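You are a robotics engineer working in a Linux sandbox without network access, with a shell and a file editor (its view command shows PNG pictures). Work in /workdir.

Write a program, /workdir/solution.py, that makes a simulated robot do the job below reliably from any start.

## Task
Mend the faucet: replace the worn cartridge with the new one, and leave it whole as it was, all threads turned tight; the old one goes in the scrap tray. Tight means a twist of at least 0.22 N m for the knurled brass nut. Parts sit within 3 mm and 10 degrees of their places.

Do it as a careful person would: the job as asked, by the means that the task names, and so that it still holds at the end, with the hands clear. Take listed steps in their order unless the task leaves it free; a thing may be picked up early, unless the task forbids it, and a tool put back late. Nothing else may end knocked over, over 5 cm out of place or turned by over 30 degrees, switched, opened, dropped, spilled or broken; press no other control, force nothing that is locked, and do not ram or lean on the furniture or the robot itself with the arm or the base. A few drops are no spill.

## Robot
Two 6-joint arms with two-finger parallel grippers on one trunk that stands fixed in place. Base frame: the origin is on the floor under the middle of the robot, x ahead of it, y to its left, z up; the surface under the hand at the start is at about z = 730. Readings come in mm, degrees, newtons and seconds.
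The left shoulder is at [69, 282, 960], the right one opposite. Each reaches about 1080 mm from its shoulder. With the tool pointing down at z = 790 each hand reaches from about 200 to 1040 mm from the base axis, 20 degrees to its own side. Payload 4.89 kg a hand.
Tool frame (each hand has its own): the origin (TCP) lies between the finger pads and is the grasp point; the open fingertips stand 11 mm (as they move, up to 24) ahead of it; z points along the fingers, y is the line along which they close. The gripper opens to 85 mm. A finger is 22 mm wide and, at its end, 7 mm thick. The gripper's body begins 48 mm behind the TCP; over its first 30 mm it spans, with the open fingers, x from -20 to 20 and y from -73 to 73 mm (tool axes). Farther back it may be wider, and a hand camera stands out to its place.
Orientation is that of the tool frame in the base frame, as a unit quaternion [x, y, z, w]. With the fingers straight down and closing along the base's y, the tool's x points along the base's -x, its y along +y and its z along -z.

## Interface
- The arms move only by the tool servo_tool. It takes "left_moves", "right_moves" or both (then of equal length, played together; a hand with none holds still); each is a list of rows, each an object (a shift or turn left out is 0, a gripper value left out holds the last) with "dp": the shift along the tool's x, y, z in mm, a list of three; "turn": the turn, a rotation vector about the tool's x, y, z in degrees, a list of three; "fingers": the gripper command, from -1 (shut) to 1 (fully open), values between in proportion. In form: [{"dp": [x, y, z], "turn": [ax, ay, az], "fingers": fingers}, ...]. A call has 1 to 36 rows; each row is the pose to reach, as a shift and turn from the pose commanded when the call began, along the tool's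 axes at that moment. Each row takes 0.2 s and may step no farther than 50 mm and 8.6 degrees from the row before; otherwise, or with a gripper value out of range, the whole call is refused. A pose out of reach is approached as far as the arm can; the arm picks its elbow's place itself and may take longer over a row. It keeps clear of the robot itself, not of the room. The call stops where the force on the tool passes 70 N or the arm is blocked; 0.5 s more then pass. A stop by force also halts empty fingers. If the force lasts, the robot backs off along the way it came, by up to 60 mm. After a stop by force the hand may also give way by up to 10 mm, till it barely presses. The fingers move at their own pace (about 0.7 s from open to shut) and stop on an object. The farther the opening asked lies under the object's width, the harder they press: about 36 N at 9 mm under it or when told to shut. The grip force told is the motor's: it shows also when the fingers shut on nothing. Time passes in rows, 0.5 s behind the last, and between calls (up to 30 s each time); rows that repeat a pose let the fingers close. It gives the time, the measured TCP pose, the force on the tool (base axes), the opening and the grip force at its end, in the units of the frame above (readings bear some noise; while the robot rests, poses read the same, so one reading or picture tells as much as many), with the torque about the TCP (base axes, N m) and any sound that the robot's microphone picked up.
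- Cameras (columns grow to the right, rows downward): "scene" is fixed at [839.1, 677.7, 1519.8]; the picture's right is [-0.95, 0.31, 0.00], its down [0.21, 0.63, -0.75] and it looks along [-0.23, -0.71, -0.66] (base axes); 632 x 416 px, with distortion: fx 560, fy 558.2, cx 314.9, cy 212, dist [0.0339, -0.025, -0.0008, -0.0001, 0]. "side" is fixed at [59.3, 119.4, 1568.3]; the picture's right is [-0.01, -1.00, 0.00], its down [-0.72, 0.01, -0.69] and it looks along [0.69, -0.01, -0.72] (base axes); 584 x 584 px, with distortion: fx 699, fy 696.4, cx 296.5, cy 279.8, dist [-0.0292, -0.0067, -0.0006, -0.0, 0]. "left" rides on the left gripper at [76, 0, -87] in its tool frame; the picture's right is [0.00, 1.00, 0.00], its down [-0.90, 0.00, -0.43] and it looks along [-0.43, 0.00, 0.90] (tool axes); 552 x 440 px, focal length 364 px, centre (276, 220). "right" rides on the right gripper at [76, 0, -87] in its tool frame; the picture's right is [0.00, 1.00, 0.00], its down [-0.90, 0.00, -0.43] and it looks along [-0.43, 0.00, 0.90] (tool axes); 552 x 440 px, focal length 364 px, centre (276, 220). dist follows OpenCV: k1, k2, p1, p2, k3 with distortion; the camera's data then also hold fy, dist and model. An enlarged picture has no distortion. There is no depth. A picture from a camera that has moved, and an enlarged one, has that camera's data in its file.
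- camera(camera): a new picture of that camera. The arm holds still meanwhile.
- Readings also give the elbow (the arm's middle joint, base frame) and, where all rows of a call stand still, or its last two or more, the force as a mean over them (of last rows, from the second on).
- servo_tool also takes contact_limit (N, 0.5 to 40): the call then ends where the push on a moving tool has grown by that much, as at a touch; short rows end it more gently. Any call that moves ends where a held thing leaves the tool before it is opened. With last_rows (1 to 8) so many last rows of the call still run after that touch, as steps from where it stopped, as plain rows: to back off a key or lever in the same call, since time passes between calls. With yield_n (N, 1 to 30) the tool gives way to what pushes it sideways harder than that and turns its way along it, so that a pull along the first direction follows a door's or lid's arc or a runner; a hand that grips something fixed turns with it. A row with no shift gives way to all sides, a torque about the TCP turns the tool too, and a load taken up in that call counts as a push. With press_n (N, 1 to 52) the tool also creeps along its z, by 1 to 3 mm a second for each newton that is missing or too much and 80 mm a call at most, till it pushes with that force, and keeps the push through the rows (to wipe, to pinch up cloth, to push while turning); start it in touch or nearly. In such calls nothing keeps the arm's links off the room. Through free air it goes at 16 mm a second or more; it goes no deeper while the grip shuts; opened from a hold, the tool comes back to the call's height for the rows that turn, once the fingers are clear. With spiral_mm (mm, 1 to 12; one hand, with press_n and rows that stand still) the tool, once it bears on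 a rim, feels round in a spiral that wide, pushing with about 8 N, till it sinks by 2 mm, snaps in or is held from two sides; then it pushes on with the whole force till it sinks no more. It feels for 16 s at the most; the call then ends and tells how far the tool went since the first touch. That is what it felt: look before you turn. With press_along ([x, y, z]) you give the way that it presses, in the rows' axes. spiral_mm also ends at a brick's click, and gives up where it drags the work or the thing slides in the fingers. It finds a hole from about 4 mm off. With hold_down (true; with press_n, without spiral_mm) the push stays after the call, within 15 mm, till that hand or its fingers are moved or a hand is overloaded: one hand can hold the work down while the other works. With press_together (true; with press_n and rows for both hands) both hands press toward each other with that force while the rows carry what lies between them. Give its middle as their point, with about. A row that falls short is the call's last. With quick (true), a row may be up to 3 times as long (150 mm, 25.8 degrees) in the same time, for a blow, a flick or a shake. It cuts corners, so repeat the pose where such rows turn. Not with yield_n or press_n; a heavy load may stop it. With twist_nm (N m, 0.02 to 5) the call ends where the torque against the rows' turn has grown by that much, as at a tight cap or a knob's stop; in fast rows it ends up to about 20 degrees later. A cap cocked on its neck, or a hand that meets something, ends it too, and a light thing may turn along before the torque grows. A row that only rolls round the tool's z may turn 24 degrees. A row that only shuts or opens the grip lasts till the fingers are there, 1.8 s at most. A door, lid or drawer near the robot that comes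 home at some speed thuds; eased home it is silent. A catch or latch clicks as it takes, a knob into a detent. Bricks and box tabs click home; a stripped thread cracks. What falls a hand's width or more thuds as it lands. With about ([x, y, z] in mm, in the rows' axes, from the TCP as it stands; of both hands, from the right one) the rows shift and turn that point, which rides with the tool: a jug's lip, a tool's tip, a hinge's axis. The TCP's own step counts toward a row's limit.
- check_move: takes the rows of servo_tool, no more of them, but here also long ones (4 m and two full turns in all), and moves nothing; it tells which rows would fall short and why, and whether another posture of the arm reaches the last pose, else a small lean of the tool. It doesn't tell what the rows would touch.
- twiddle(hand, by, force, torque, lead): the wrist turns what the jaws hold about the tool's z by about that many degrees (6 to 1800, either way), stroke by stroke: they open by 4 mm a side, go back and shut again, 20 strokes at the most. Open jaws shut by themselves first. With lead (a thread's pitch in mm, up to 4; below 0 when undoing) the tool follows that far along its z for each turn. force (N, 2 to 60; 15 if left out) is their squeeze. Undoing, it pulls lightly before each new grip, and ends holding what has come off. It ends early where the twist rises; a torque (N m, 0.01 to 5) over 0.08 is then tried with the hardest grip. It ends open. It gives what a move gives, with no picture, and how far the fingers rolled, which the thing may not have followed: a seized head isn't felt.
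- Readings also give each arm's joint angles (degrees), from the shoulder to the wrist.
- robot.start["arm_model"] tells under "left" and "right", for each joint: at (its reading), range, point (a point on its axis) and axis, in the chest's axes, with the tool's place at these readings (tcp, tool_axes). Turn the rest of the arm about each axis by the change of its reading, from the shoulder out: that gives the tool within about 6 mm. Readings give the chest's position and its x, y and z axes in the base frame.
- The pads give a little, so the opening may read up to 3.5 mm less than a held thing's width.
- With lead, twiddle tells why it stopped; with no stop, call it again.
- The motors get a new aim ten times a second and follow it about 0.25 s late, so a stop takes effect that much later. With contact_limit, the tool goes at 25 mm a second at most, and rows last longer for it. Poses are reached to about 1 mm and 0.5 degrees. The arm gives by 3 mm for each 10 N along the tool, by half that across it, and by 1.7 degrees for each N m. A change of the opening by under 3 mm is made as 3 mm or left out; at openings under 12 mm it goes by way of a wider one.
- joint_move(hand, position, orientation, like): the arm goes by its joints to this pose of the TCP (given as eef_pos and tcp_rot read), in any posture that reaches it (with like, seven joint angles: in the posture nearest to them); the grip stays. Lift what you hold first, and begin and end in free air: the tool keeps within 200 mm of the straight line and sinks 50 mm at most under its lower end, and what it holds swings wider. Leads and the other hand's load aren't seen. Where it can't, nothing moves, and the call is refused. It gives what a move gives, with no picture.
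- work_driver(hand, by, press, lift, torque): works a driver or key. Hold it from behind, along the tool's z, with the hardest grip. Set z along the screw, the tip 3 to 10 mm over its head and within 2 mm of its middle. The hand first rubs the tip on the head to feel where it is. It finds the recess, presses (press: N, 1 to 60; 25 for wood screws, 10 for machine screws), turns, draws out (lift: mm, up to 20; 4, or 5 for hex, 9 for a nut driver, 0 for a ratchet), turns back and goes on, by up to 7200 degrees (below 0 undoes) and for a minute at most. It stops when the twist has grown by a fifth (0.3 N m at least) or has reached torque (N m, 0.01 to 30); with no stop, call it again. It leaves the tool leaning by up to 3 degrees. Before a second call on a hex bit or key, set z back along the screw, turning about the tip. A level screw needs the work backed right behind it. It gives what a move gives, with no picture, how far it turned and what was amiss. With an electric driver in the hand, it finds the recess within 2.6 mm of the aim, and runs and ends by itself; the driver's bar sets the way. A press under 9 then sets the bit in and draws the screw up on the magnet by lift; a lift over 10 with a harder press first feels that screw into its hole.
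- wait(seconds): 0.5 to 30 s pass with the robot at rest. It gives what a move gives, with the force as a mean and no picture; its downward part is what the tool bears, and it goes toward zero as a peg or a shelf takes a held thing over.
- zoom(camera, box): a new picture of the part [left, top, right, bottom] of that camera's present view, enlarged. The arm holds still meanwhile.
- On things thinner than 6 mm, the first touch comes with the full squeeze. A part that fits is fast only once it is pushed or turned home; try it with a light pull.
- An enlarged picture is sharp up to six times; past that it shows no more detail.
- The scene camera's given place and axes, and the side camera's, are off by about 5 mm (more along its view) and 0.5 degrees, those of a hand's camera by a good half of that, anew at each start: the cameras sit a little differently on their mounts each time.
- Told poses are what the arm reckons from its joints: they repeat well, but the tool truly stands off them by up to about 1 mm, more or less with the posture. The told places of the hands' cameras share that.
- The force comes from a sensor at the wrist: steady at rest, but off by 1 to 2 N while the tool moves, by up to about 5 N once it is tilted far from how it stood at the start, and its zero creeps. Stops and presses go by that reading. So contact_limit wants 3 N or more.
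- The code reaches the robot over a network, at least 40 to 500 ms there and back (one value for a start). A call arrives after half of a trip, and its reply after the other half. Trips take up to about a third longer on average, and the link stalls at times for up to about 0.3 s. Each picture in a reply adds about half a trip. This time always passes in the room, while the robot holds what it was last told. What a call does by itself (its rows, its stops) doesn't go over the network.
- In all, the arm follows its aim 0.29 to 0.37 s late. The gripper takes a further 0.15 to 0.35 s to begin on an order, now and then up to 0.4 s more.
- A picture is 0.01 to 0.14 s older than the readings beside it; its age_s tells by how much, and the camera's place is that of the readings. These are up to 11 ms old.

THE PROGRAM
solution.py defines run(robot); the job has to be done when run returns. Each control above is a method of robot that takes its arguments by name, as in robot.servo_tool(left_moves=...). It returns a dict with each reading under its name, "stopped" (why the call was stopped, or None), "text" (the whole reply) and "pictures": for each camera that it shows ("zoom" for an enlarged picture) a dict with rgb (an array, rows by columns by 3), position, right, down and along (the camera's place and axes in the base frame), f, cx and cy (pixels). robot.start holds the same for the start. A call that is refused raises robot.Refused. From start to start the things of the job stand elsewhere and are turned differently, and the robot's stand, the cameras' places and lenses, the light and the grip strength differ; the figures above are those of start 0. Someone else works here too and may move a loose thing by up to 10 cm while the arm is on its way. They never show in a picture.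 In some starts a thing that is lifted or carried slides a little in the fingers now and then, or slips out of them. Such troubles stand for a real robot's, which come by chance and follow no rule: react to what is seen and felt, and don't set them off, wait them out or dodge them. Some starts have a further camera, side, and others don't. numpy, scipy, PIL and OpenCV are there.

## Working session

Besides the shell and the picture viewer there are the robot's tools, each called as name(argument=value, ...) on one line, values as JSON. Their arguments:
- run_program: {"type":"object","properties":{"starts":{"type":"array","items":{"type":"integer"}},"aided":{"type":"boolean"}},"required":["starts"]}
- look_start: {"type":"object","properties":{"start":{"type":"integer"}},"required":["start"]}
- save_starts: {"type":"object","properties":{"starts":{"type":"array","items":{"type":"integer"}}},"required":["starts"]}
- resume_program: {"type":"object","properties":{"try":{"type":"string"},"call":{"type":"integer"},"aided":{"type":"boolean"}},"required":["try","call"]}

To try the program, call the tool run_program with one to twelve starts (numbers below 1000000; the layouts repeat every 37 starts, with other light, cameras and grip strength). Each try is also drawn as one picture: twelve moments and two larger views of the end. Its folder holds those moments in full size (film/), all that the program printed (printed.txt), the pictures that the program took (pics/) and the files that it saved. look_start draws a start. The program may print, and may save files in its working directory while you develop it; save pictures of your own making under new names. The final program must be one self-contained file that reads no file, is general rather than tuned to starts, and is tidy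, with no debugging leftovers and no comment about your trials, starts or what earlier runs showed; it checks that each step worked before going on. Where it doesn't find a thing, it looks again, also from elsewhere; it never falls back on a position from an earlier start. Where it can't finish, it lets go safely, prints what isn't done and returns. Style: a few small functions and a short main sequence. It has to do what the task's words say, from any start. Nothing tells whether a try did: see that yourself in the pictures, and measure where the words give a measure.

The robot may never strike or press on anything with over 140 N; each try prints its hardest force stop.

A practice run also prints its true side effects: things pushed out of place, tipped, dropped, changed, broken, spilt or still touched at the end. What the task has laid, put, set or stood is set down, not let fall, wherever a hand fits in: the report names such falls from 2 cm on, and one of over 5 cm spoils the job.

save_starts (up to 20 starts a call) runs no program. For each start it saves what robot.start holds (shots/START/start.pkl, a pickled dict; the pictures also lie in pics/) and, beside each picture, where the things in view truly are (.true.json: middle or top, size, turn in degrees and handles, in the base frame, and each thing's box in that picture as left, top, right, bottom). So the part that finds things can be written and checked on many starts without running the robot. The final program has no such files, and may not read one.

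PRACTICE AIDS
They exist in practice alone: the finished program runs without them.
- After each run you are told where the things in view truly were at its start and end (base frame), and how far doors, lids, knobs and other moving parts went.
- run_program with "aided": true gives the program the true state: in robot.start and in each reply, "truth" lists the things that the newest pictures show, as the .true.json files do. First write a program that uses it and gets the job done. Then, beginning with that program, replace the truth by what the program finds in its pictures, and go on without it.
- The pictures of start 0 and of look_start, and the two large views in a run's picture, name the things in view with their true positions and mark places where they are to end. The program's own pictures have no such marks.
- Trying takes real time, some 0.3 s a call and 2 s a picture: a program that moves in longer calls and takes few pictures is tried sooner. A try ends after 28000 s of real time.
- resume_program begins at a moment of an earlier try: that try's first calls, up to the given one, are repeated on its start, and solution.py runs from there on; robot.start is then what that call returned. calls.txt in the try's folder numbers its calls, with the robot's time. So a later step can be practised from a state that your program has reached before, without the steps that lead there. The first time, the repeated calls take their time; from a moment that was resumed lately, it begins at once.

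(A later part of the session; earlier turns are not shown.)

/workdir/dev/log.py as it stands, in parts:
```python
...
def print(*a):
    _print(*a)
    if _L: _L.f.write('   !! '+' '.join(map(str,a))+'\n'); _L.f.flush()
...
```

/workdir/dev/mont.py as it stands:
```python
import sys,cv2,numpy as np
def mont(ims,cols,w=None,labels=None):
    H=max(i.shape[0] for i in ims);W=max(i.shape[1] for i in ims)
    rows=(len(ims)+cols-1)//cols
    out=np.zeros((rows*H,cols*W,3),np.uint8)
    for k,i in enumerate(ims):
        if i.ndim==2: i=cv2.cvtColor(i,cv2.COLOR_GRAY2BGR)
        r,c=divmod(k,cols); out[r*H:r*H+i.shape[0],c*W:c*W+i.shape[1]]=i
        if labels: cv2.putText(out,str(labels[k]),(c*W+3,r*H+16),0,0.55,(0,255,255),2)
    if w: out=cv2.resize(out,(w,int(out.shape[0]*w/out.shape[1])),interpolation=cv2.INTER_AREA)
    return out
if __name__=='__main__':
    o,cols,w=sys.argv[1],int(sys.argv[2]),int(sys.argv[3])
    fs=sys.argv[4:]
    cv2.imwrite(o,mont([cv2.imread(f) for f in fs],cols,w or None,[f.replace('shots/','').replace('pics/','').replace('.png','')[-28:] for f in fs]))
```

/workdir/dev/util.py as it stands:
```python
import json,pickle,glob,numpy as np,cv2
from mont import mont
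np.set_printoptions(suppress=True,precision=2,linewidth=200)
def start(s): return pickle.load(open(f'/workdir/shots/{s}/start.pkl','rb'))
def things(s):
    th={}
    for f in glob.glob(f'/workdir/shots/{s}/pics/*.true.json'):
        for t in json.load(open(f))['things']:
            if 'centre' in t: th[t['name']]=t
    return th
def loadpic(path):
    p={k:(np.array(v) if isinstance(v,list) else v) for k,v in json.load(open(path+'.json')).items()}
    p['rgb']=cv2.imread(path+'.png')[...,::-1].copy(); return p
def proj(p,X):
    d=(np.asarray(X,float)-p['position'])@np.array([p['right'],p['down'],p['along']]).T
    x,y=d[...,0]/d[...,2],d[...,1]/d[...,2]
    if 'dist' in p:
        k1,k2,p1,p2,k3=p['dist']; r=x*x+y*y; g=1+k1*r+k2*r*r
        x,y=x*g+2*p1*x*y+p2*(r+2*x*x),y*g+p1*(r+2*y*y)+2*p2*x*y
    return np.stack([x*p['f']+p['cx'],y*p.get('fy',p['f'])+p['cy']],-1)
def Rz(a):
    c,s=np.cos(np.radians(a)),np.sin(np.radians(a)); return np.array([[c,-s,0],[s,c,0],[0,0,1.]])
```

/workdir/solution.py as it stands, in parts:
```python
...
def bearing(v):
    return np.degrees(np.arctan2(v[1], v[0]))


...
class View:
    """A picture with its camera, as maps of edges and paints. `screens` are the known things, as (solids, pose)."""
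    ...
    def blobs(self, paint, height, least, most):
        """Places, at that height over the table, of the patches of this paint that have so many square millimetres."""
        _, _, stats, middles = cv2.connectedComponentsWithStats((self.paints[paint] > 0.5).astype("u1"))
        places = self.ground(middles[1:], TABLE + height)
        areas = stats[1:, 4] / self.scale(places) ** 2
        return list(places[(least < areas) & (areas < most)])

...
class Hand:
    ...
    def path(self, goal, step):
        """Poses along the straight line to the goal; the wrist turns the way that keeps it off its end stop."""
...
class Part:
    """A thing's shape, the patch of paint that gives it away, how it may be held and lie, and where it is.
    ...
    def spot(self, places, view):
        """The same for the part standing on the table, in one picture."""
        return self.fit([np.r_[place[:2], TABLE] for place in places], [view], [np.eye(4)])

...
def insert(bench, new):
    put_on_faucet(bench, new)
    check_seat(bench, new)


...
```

View /workdir/dev/m1.png

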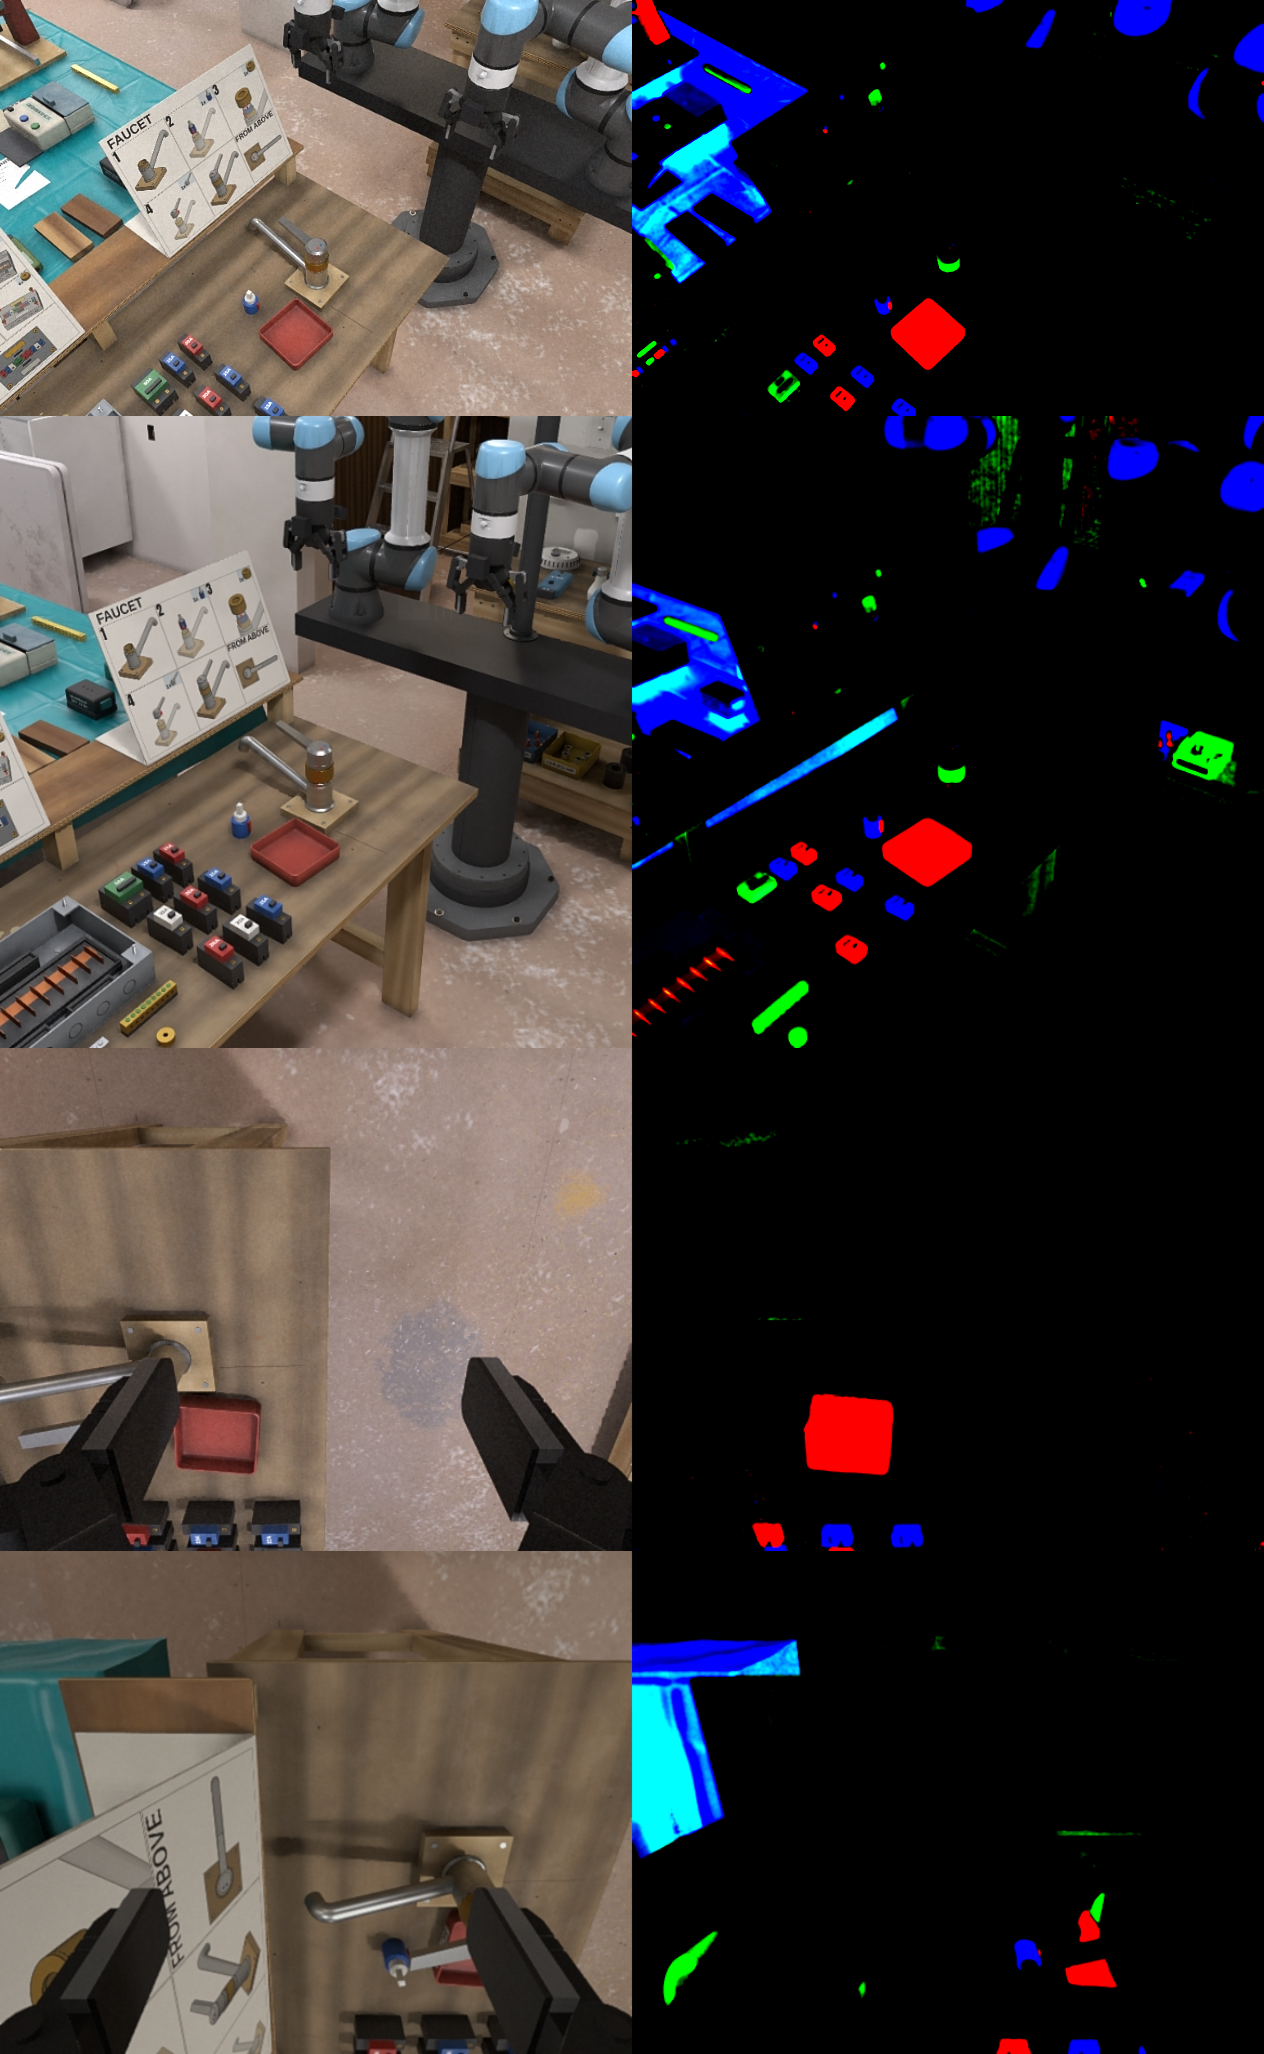

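```bash
cd /workdir/dev; cat > w2.py <<'E'
import sys; sys.path.insert(0,'/workdir')
from util import *
import solution as S
d='/workdir/runs/024_start338/pics/'
whole=S.Part("faucet", S.FAUCET, ("brass", 100, 150, 6000))
for c in ('scene','side','left','right'):
    v=S.View(loadpic(d+'000_'+c))
    for b in v.blobs(*whole.mark):
        if np.linalg.norm(b[:2])<1300:
            s,p=whole.spot([b],v)
            print(c,b,round(s,2),None if p is None else (p[:3,3],round(S.bearing(p[:,0]))))
ims=[];lab=[]
for f in sorted(glob.glob(d+'0[01]*_zoom.png')):
    ims.append(cv2.imread(f)); lab.append(f[-12:])
cv2.imwrite('m1.png',mont(ims,4,1600,lab))
E
python3 w2.py
```

```text
scene [ 307.88 -600.36  830.  ] 0.2 (array([ 321.14, -621.44,  731.04]), -55)
scene [ 643.27 -889.27  830.  ] 0.17 (array([ 629.42, -878.63,  728.38]), -99)
scene [ 432.05 -515.43  830.  ] 0.26 (array([ 433.63, -521.53,  728.33]), -31)
scene [ 871.71 -866.92  830.  ] 0.17 (array([ 879.07, -893.43,  727.3 ]), -70)
scene [ 891.77 -486.39  830.  ] 0.36 (array([ 871.19, -495.83,  730.7 ]), -107)
scene [1129.52 -545.98  830.  ] 0.39 (array([1110.65, -533.34,  730.08]), -2)
scene [1116.63 -462.9   830.  ] 0.32 (array([1120.98, -452.65,  739.59]), -9)
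scene [765.27  11.86 830.  ] 0.32 (array([748.56,  -1.64, 725.69]), 90)
scene [1151.23  -76.09  830.  ] 0.36 (array([1170.42,  -68.07,  731.36]), -68)
scene [1177.28  -57.51  830.  ] 0.34 (array([1167.16,  -70.22,  729.5 ]), -71)
side [  81.96 -793.73  830.  ] 0.09 (array([  90.17, -814.22,  731.46]), -61)
side [-318.28 -141.89  830.  ] 0.11 (array([-319.24, -121.21,  730.36]), -177)
side [ 264.29 -664.26  830.  ] 0.2 (array([ 239.29, -680.57,  733.33]), 47)
side [ 662.27 -912.01  830.  ] 0.22 (array([ 661.32, -902.23,  730.65]), 172)
side [ 603.65 -898.48  830.  ] 0.3 (array([ 631.8 , -891.34,  730.1 ]), 104)
side [ 888.3  -720.92  830.  ] 0.27 (array([ 898.05, -741.11,  730.87]), -97)
side [ 746.99 -630.43  830.  ] 0.2 (array([ 721.23, -627.1 ,  730.3 ]), -143)
side [ 846.53 -516.03  830.  ] 0.16 (array([ 872.53, -488.49,  729.08]), -116)
side [ 904.91 -479.15  830.  ] 0.19 (array([ 892.33, -478.03,  729.5 ]), 96)
side [776.78   8.51 830.  ] 0.29 (array([768.13,   1.67, 734.4 ]), 90)
side [1213.9   -41.23  830.  ] 0.28 (array([1199.31,  -56.52,  723.56]), -167)
right [ 493.19 -349.32  830.  ] 0.1 (array([ 515.92, -354.45,  727.68]), -82)
right [ 501.69 -440.8   830.  ] 0.23 (array([ 525.15, -458.21,  732.41]), 167)
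right [755.48 -32.45 830.  ] 0.22 (array([774.97, -44.59, 731.85]), -12)
right [ 846.9 -522.5  830. ] 0.13 (array([ 842.67, -540.61,  730.75]), -64)
```

View /workdir/dev/m1.png

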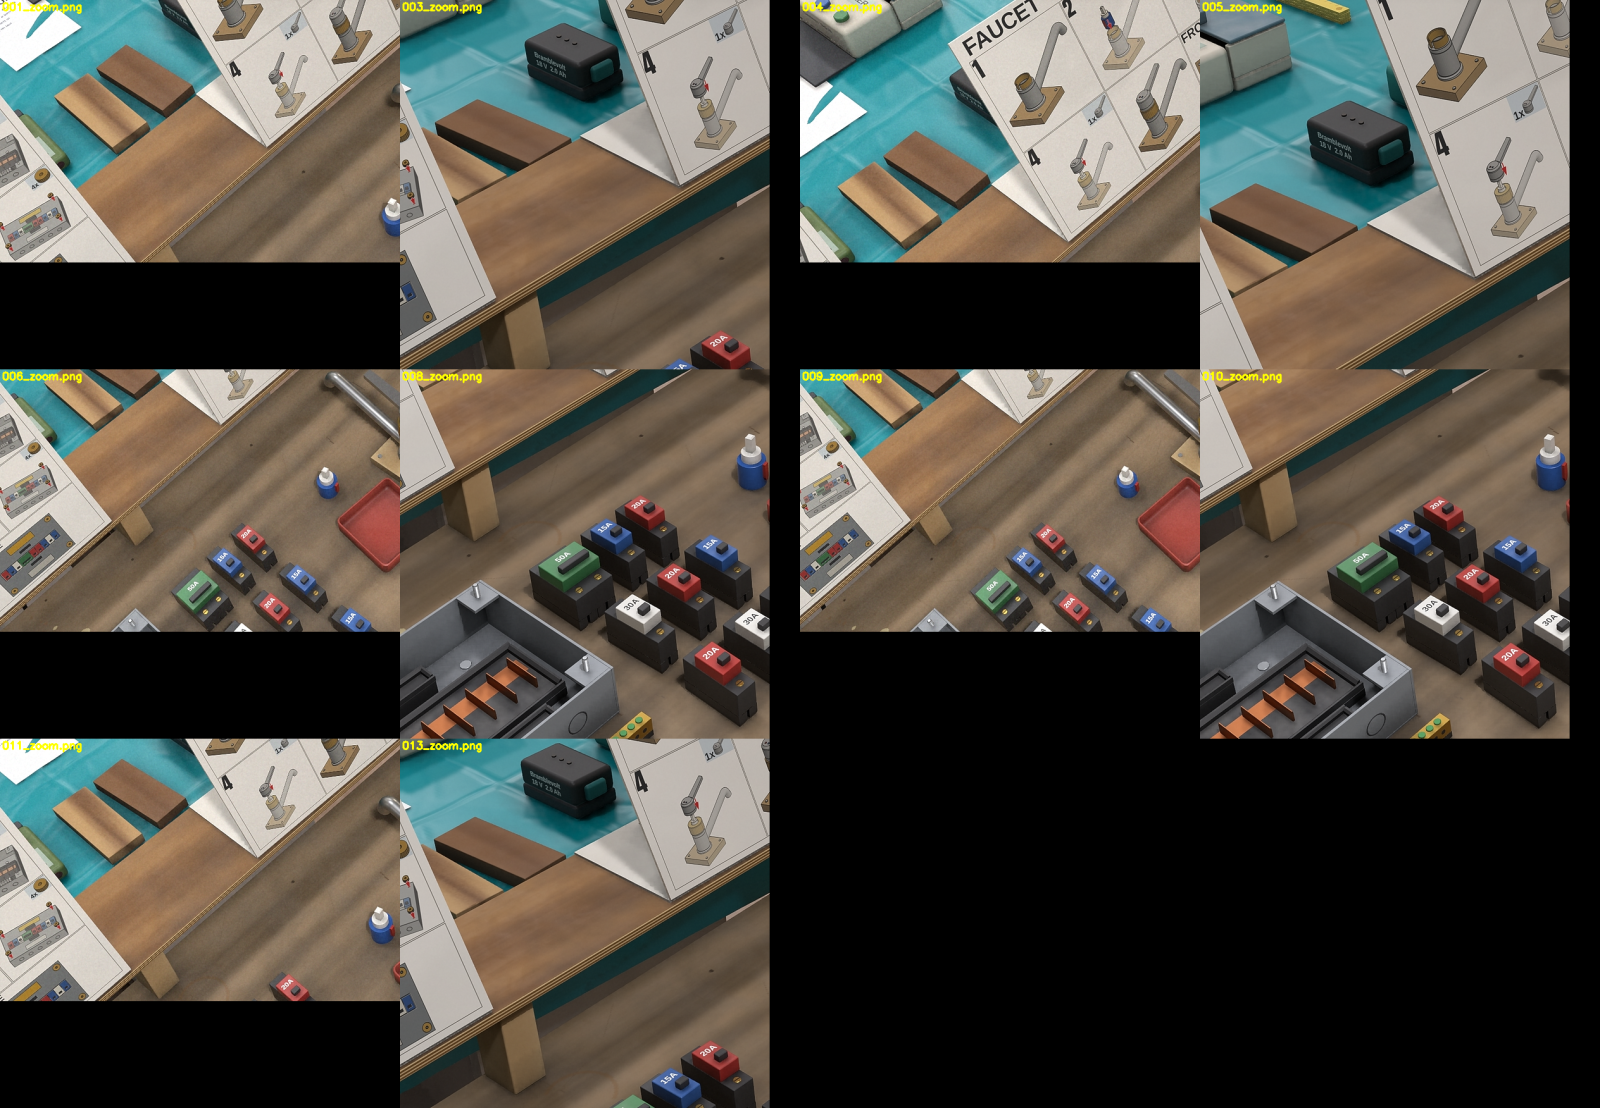

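save_starts(starts=[338,1000,1001,1002,1003,1004,1005,1006,1007,1008,1009,1010,1011,1012,1013,1014,1015,1016,1017,1018])

```text
shots/338: start.pkl, pics/000_scene.true.json, pics/000_right.true.json, pics/000_left.true.json, pics/000_side.true.json
shots/1000: start.pkl, pics/000_scene.true.json, pics/000_right.true.json, pics/000_left.true.json, pics/000_side.true.json
shots/1001: start.pkl, pics/000_scene.true.json, pics/000_right.true.json, pics/000_left.true.json, pics/000_side.true.json
shots/1002: start.pkl, pics/000_scene.true.json, pics/000_right.true.json, pics/000_left.true.json, pics/000_side.true.json
shots/1003: start.pkl, pics/000_scene.true.json, pics/000_right.true.json, pics/000_left.true.json, pics/000_side.true.json
shots/1004: start.pkl, pics/000_scene.true.json, pics/000_right.true.json, pics/000_left.true.json, pics/000_side.true.json
shots/1005: start.pkl, pics/000_scene.true.json, pics/000_right.true.json, pics/000_left.true.json, pics/000_side.true.json
shots/1006: start.pkl, pics/000_scene.true.json, pics/000_right.true.json, pics/000_left.true.json, pics/000_side.true.json
shots/1007: start.pkl, pics/000_scene.true.json, pics/000_right.true.json, pics/000_left.true.json, pics/000_side.true.json
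shots/1008: start.pkl, pics/000_scene.true.json, pics/000_right.true.json, pics/000_left.true.json, pics/000_side.true.json
shots/1009: start.pkl, pics/000_scene.true.json, pics/000_right.true.json, pics/000_left.true.json, pics/000_side.true.json
shots/1010: start.pkl, pics/000_scene.true.json, pics/000_right.true.json, pics/000_left.true.json, pics/000_side.true.json
shots/1011: start.pkl, pics/000_scene.true.json, pics/000_right.true.json, pics/000_left.true.json, pics/000_side.true.json
shots/1012: start.pkl, pics/000_scene.true.json, pics/000_right.true.json, pics/000_left.true.json, pics/000_side.true.json
shots/1013: start.pkl, pics/000_scene.true.json, pics/000_right.true.json, pics/000_left.true.json, pics/000_side.true.json
shots/1014: start.pkl, pics/000_scene.true.json, pics/000_right.true.json, pics/000_left.true.json, pics/000_side.true.json
shots/1015: start.pkl, pics/000_scene.true.json, pics/000_right.true.json, pics/000_left.true.json, pics/000_side.true.json
shots/1016: start.pkl, pics/000_scene.true.json, pics/000_right.true.json, pics/000_left.true.json, pics/000_side.true.json
shots/1017: start.pkl, pics/000_scene.true.json, pics/000_right.true.json, pics/000_left.true.json, pics/000_side.true.json
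shots/1018: start.pkl, pics/000_scene.true.json, pics/000_right.true.json, pics/000_left.true.json, pics/000_side.true.json
```

View /workdir/runs/024_start334/film.png

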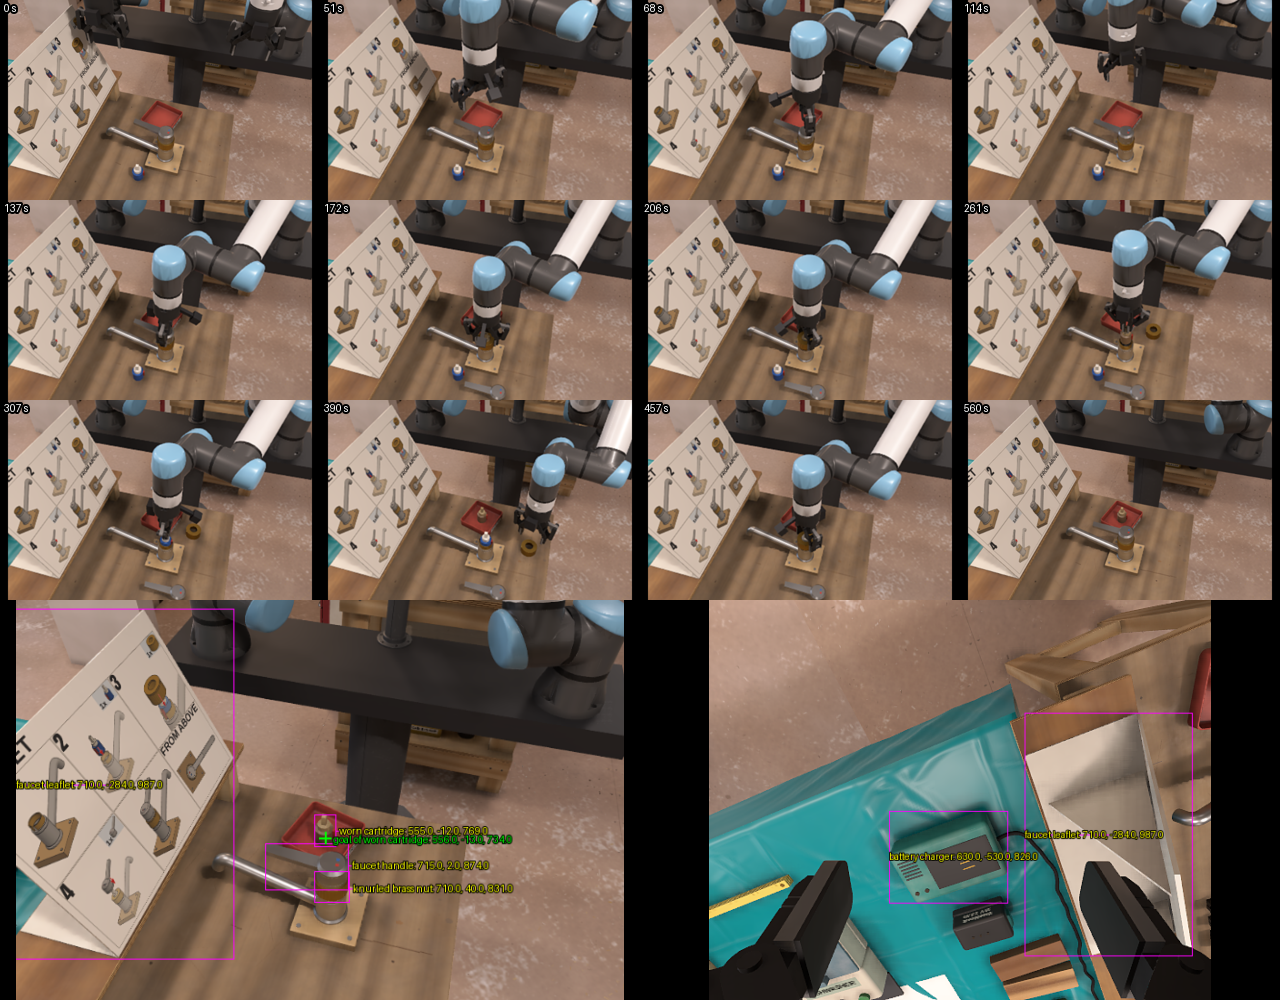

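```bash
cd /workdir/dev; tail -45 ../runs/024_start334/calls.txt | tr '\n' ';'; echo; ls ../runs/024_start334/pics/*.png | tail -14; cat > w3.py <<'E'
import sys
from util import *
fs=sorted(glob.glob(f'/workdir/runs/{sys.argv[1]}/pics/*.png'))[int(sys.argv[2]):(int(sys.argv[3]) or None)]
cv2.imwrite('m1.png',mont([cv2.imread(f) for f in fs],int(sys.argv[4]),1700,[f.split('/')[-1] for f in fs]))
E
python3 w3.py 024_start334 -6 0 3
```

```text
203 474.5 s servo_tool;204 475.4 s servo_tool;205 477.1 s servo_tool;206 478.0 s servo_tool;207 481.5 s servo_tool;208 482.8 s servo_tool;209 484.1 s servo_tool;210 485.1 s servo_tool;211 486.0 s servo_tool;212 486.9 s servo_tool;213 489.0 s servo_tool;214 489.9 s servo_tool;215 491.3 s servo_tool;216 493.0 s servo_tool;217 493.1 s zoom;218 498.5 s servo_tool;219 500.0 s servo_tool;220 501.1 s servo_tool;221 503.0 s servo_tool;222 503.1 s zoom;223 507.6 s servo_tool;224 508.5 s servo_tool;225 510.6 s servo_tool;226 513.7 s servo_tool;227 514.9 s servo_tool;228 519.5 s servo_tool;229 519.6 s zoom;230 521.3 s servo_tool;231 525.0 s servo_tool;232 526.7 s servo_tool;233 528.3 s servo_tool;234 533.4 s servo_tool;235 536.5 s servo_tool;236 538.4 s servo_tool;237 539.5 s servo_tool;238 540.5 s servo_tool;239 542.1 s servo_tool;240 545.2 s servo_tool;241 546.1 s servo_tool;242 547.9 s servo_tool;243 549.4 s servo_tool;244 549.5 s zoom;245 551.5 s servo_tool;246 555.8 s servo_tool;247 559.9 s servo_tool;
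../runs/024_start334/pics/173_zoom.png
../runs/024_start334/pics/176_zoom.png
../runs/024_start334/pics/179_left.png
../runs/024_start334/pics/181_left.png
../runs/024_start334/pics/183_left.png
../runs/024_start334/pics/185_left.png
../runs/024_start334/pics/188_zoom.png
../runs/024_start334/pics/191_zoom.png
../runs/024_start334/pics/196_zoom.png
../runs/024_start334/pics/206_zoom.png
../runs/024_start334/pics/253_zoom.png
../runs/024_start334/pics/258_zoom.png
../runs/024_start334/pics/266_zoom.png
../runs/024_start334/pics/282_zoom.png
```

View /workdir/dev/m1.png

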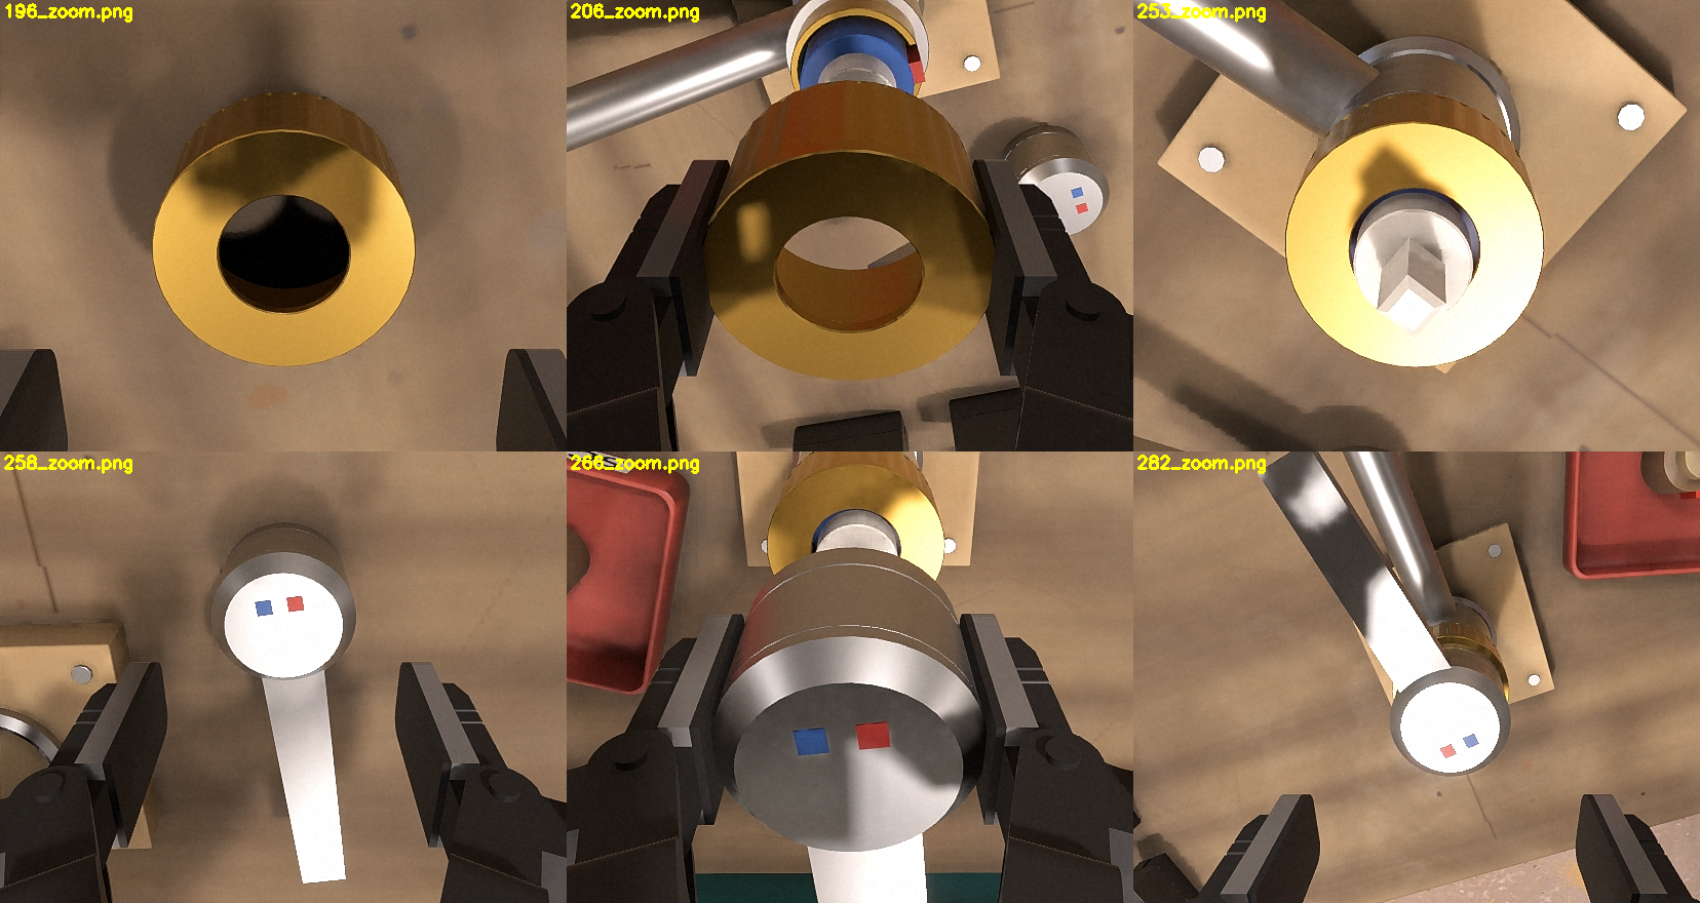

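```bash
cd /workdir/dev; ls ../runs/024_start334/pics/*.png | sed 's/.*\///' | tr '\n' ' '; python3 w3.py 024_start334 12 28 4
```

```text
000_left.png 000_right.png 000_scene.png 000_side.png 001_zoom.png 003_zoom.png 004_zoom.png 015_zoom.png 018_zoom.png 021_zoom.png 024_zoom.png 026_left.png 029_left.png 031_left.png 034_left.png 036_zoom.png 040_zoom.png 043_zoom.png 047_zoom.png 052_zoom.png 065_left.png 066_zoom.png 072_zoom.png 111_left.png 112_zoom.png 117_zoom.png 123_zoom.png 131_left.png 132_zoom.png 138_zoom.png 139_zoom.png 143_zoom.png 153_zoom.png 160_zoom.png 164_zoom.png 173_zoom.png 176_zoom.png 179_left.png 181_left.png 183_left.png 185_left.png 188_zoom.png 191_zoom.png 196_zoom.png 206_zoom.png 253_zoom.png 258_zoom.png 266_zoom.png 282_zoom.png 
```

View /workdir/dev/m1.png

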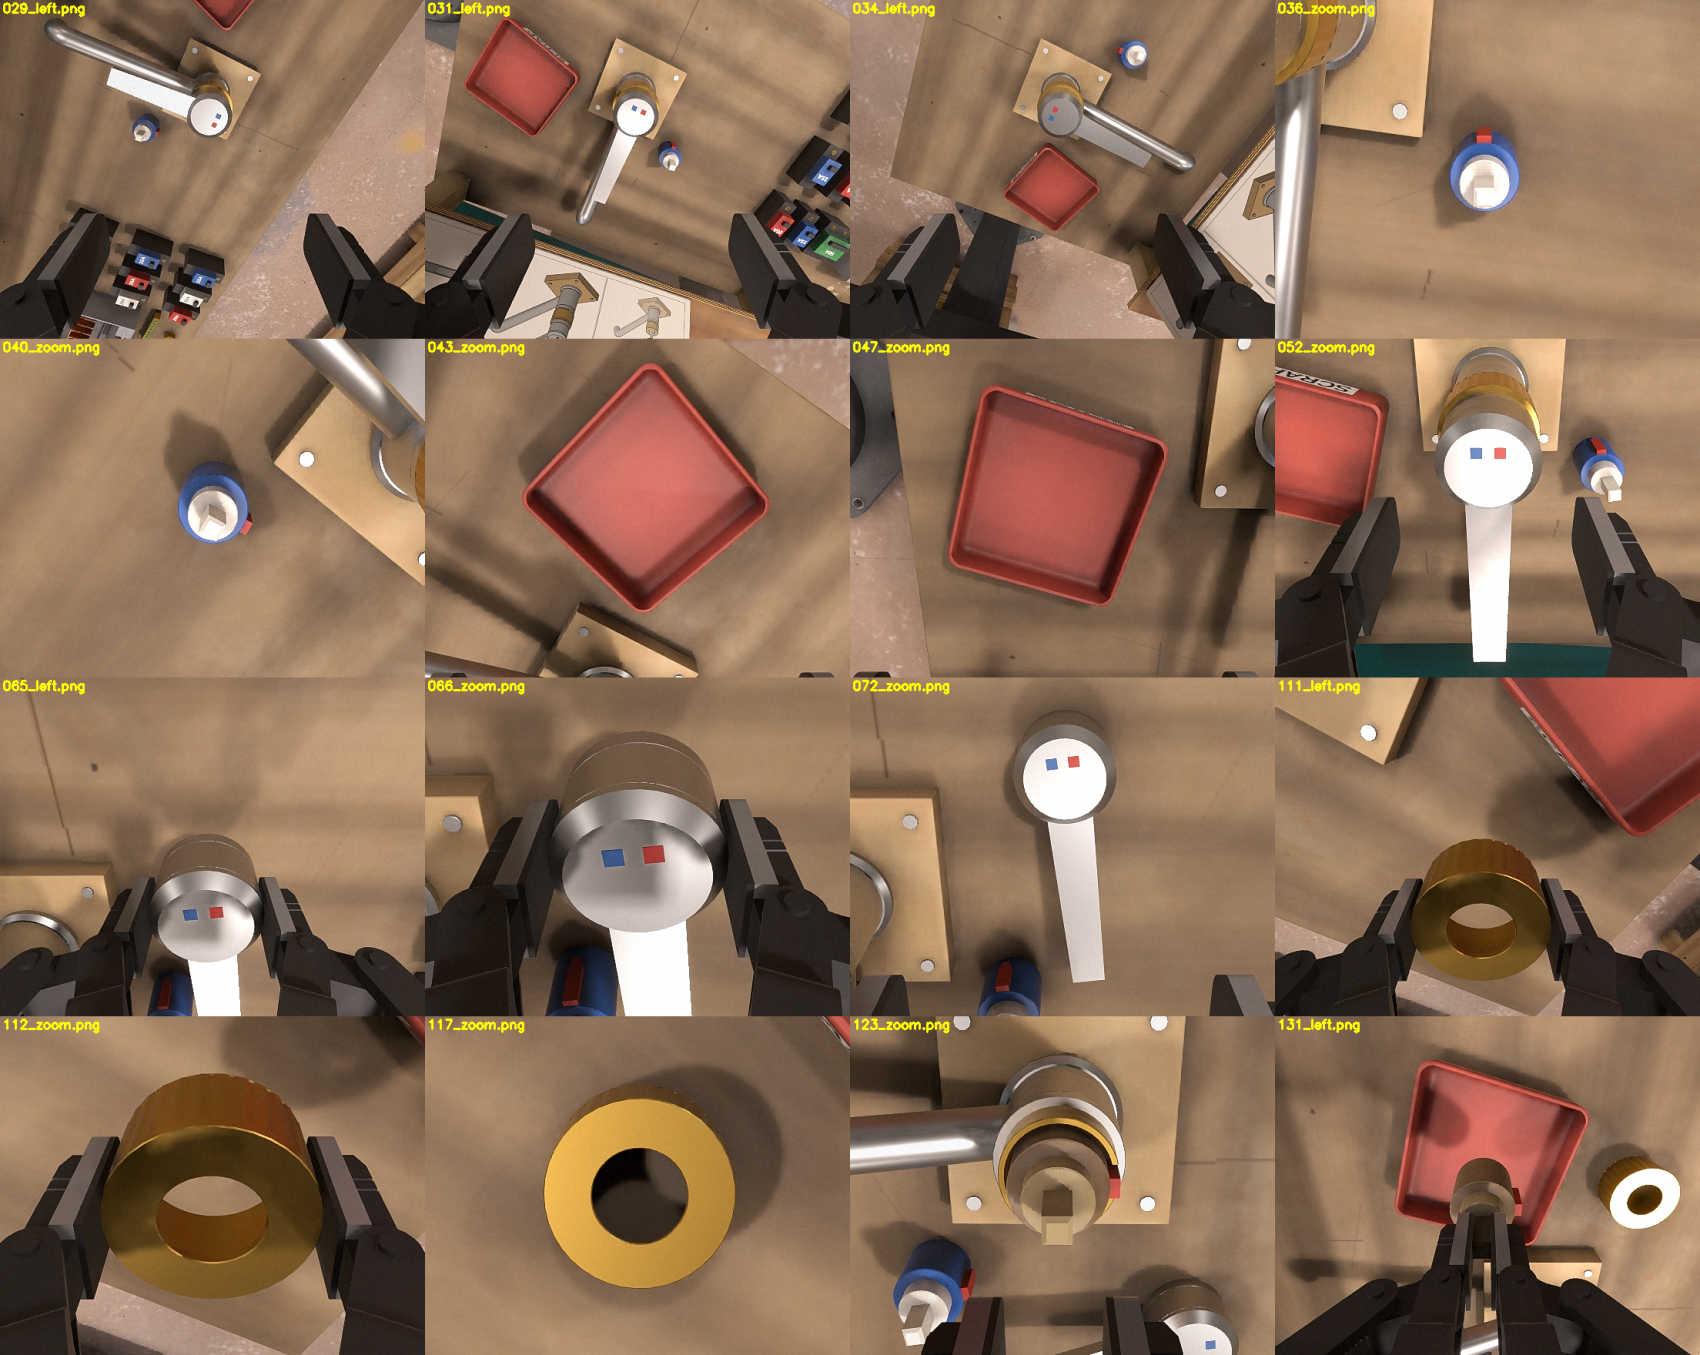

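save_starts(starts=[1019,1020,1021,1022,1023,1024,1025,1026,1027,1028,1029,1030,1031,1032,1033,1034,1035,1036,1037,1038])

```text
shots/1019: start.pkl, pics/000_scene.true.json, pics/000_right.true.json, pics/000_left.true.json, pics/000_side.true.json
shots/1020: start.pkl, pics/000_scene.true.json, pics/000_right.true.json, pics/000_left.true.json, pics/000_side.true.json
shots/1021: start.pkl, pics/000_scene.true.json, pics/000_right.true.json, pics/000_left.true.json, pics/000_side.true.json
shots/1022: start.pkl, pics/000_scene.true.json, pics/000_right.true.json, pics/000_left.true.json, pics/000_side.true.json
shots/1023: start.pkl, pics/000_scene.true.json, pics/000_right.true.json, pics/000_left.true.json, pics/000_side.true.json
shots/1024: start.pkl, pics/000_scene.true.json, pics/000_right.true.json, pics/000_left.true.json, pics/000_side.true.json
shots/1025: start.pkl, pics/000_scene.true.json, pics/000_right.true.json, pics/000_left.true.json, pics/000_side.true.json
shots/1026: start.pkl, pics/000_scene.true.json, pics/000_right.true.json, pics/000_left.true.json, pics/000_side.true.json
shots/1027: start.pkl, pics/000_scene.true.json, pics/000_right.true.json, pics/000_left.true.json, pics/000_side.true.json
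shots/1028: start.pkl, pics/000_scene.true.json, pics/000_right.true.json, pics/000_left.true.json, pics/000_side.true.json
shots/1029: start.pkl, pics/000_scene.true.json, pics/000_right.true.json, pics/000_left.true.json, pics/000_side.true.json
shots/1030: start.pkl, pics/000_scene.true.json, pics/000_right.true.json, pics/000_left.true.json, pics/000_side.true.json
shots/1031: start.pkl, pics/000_scene.true.json, pics/000_right.true.json, pics/000_left.true.json, pics/000_side.true.json
shots/1032: start.pkl, pics/000_scene.true.json, pics/000_right.true.json, pics/000_left.true.json, pics/000_side.true.json
shots/1033: start.pkl, pics/000_scene.true.json, pics/000_right.true.json, pics/000_left.true.json, pics/000_side.true.json
shots/1034: start.pkl, pics/000_scene.true.json, pics/000_right.true.json, pics/000_left.true.json, pics/000_side.true.json
shots/1035: start.pkl, pics/000_scene.true.json, pics/000_right.true.json, pics/000_left.true.json, pics/000_side.true.json
shots/1036: start.pkl, pics/000_scene.true.json, pics/000_right.true.json, pics/000_left.true.json, pics/000_side.true.json
shots/1037: start.pkl, pics/000_scene.true.json, pics/000_right.true.json, pics/000_left.true.json, pics/000_side.true.json
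shots/1038: start.pkl, pics/000_scene.true.json, pics/000_right.true.json, pics/000_left.true.json, pics/000_side.true.json
```

save_starts(starts=[1039,1040,1041,1042,1043,1044,1045,1046,1047,1048,1049,1050,1051,1052,1053,1054,1055,1056,1057,1058])

```text
shots/1039: start.pkl, pics/000_scene.true.json, pics/000_right.true.json, pics/000_left.true.json, pics/000_side.true.json
shots/1040: start.pkl, pics/000_scene.true.json, pics/000_right.true.json, pics/000_left.true.json, pics/000_side.true.json
shots/1041: start.pkl, pics/000_scene.true.json, pics/000_right.true.json, pics/000_left.true.json, pics/000_side.true.json
shots/1042: start.pkl, pics/000_scene.true.json, pics/000_right.true.json, pics/000_left.true.json, pics/000_side.true.json
shots/1043: start.pkl, pics/000_scene.true.json, pics/000_right.true.json, pics/000_left.true.json, pics/000_side.true.json
shots/1044: start.pkl, pics/000_scene.true.json, pics/000_right.true.json, pics/000_left.true.json, pics/000_side.true.json
shots/1045: start.pkl, pics/000_scene.true.json, pics/000_right.true.json, pics/000_left.true.json, pics/000_side.true.json
shots/1046: start.pkl, pics/000_scene.true.json, pics/000_right.true.json, pics/000_left.true.json, pics/000_side.true.json
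shots/1047: start.pkl, pics/000_scene.true.json, pics/000_right.true.json, pics/000_left.true.json, pics/000_side.true.json
shots/1048: start.pkl, pics/000_scene.true.json, pics/000_right.true.json, pics/000_left.true.json, pics/000_side.true.json
shots/1049: start.pkl, pics/000_scene.true.json, pics/000_right.true.json, pics/000_left.true.json, pics/000_side.true.json
shots/1050: start.pkl, pics/000_scene.true.json, pics/000_right.true.json, pics/000_left.true.json, pics/000_side.true.json
shots/1051: start.pkl, pics/000_scene.true.json, pics/000_right.true.json, pics/000_left.true.json, pics/000_side.true.json
shots/1052: start.pkl, pics/000_scene.true.json, pics/000_right.true.json, pics/000_left.true.json, pics/000_side.true.json
shots/1053: start.pkl, pics/000_scene.true.json, pics/000_right.true.json, pics/000_left.true.json, pics/000_side.true.json
shots/1054: start.pkl, pics/000_scene.true.json, pics/000_right.true.json, pics/000_left.true.json, pics/000_side.true.json
shots/1055: start.pkl, pics/000_scene.true.json, pics/000_right.true.json, pics/000_left.true.json, pics/000_side.true.json
shots/1056: start.pkl, pics/000_scene.true.json, pics/000_right.true.json, pics/000_left.true.json, pics/000_side.true.json
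shots/1057: start.pkl, pics/000_scene.true.json, pics/000_right.true.json, pics/000_left.true.json, pics/000_side.true.json
shots/1058: start.pkl, pics/000_scene.true.json, pics/000_right.true.json, pics/000_left.true.json, pics/000_side.true.json
```

save_starts(starts=[1059,1060,1061,1062,1063,1064,1065,1066,1067,1068,1069,1070,1071,1072,1073,1074,1075,1076,1077,1078])

```text
shots/1059: start.pkl, pics/000_scene.true.json, pics/000_right.true.json, pics/000_left.true.json, pics/000_side.true.json
shots/1060: start.pkl, pics/000_scene.true.json, pics/000_right.true.json, pics/000_left.true.json, pics/000_side.true.json
shots/1061: start.pkl, pics/000_scene.true.json, pics/000_right.true.json, pics/000_left.true.json, pics/000_side.true.json
shots/1062: start.pkl, pics/000_scene.true.json, pics/000_right.true.json, pics/000_left.true.json, pics/000_side.true.json
shots/1063: start.pkl, pics/000_scene.true.json, pics/000_right.true.json, pics/000_left.true.json, pics/000_side.true.json
shots/1064: start.pkl, pics/000_scene.true.json, pics/000_right.true.json, pics/000_left.true.json, pics/000_side.true.json
shots/1065: start.pkl, pics/000_scene.true.json, pics/000_right.true.json, pics/000_left.true.json, pics/000_side.true.json
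shots/1066: start.pkl, pics/000_scene.true.json, pics/000_right.true.json, pics/000_left.true.json, pics/000_side.true.json
shots/1067: start.pkl, pics/000_scene.true.json, pics/000_right.true.json, pics/000_left.true.json, pics/000_side.true.json
shots/1068: start.pkl, pics/000_scene.true.json, pics/000_right.true.json, pics/000_left.true.json, pics/000_side.true.json
shots/1069: start.pkl, pics/000_scene.true.json, pics/000_right.true.json, pics/000_left.true.json, pics/000_side.true.json
shots/1070: start.pkl, pics/000_scene.true.json, pics/000_right.true.json, pics/000_left.true.json, pics/000_side.true.json
shots/1071: start.pkl, pics/000_scene.true.json, pics/000_right.true.json, pics/000_left.true.json, pics/000_side.true.json
start 1072: the simulator could not run this start; take another
shots/1073: start.pkl, pics/000_scene.true.json, pics/000_right.true.json, pics/000_left.true.json, pics/000_side.true.json
shots/1074: start.pkl, pics/000_scene.true.json, pics/000_right.true.json, pics/000_left.true.json, pics/000_side.true.json
shots/1075: start.pkl, pics/000_scene.true.json, pics/000_right.true.json, pics/000_left.true.json, pics/000_side.true.json
shots/1076: start.pkl, pics/000_scene.true.json, pics/000_right.true.json, pics/000_left.true.json, pics/000_side.true.json
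shots/1077: start.pkl, pics/000_scene.true.json, pics/000_right.true.json, pics/000_left.true.json, pics/000_side.true.json
shots/1078: start.pkl, pics/000_scene.true.json, pics/000_right.true.json, pics/000_left.true.json, pics/000_side.true.json
```

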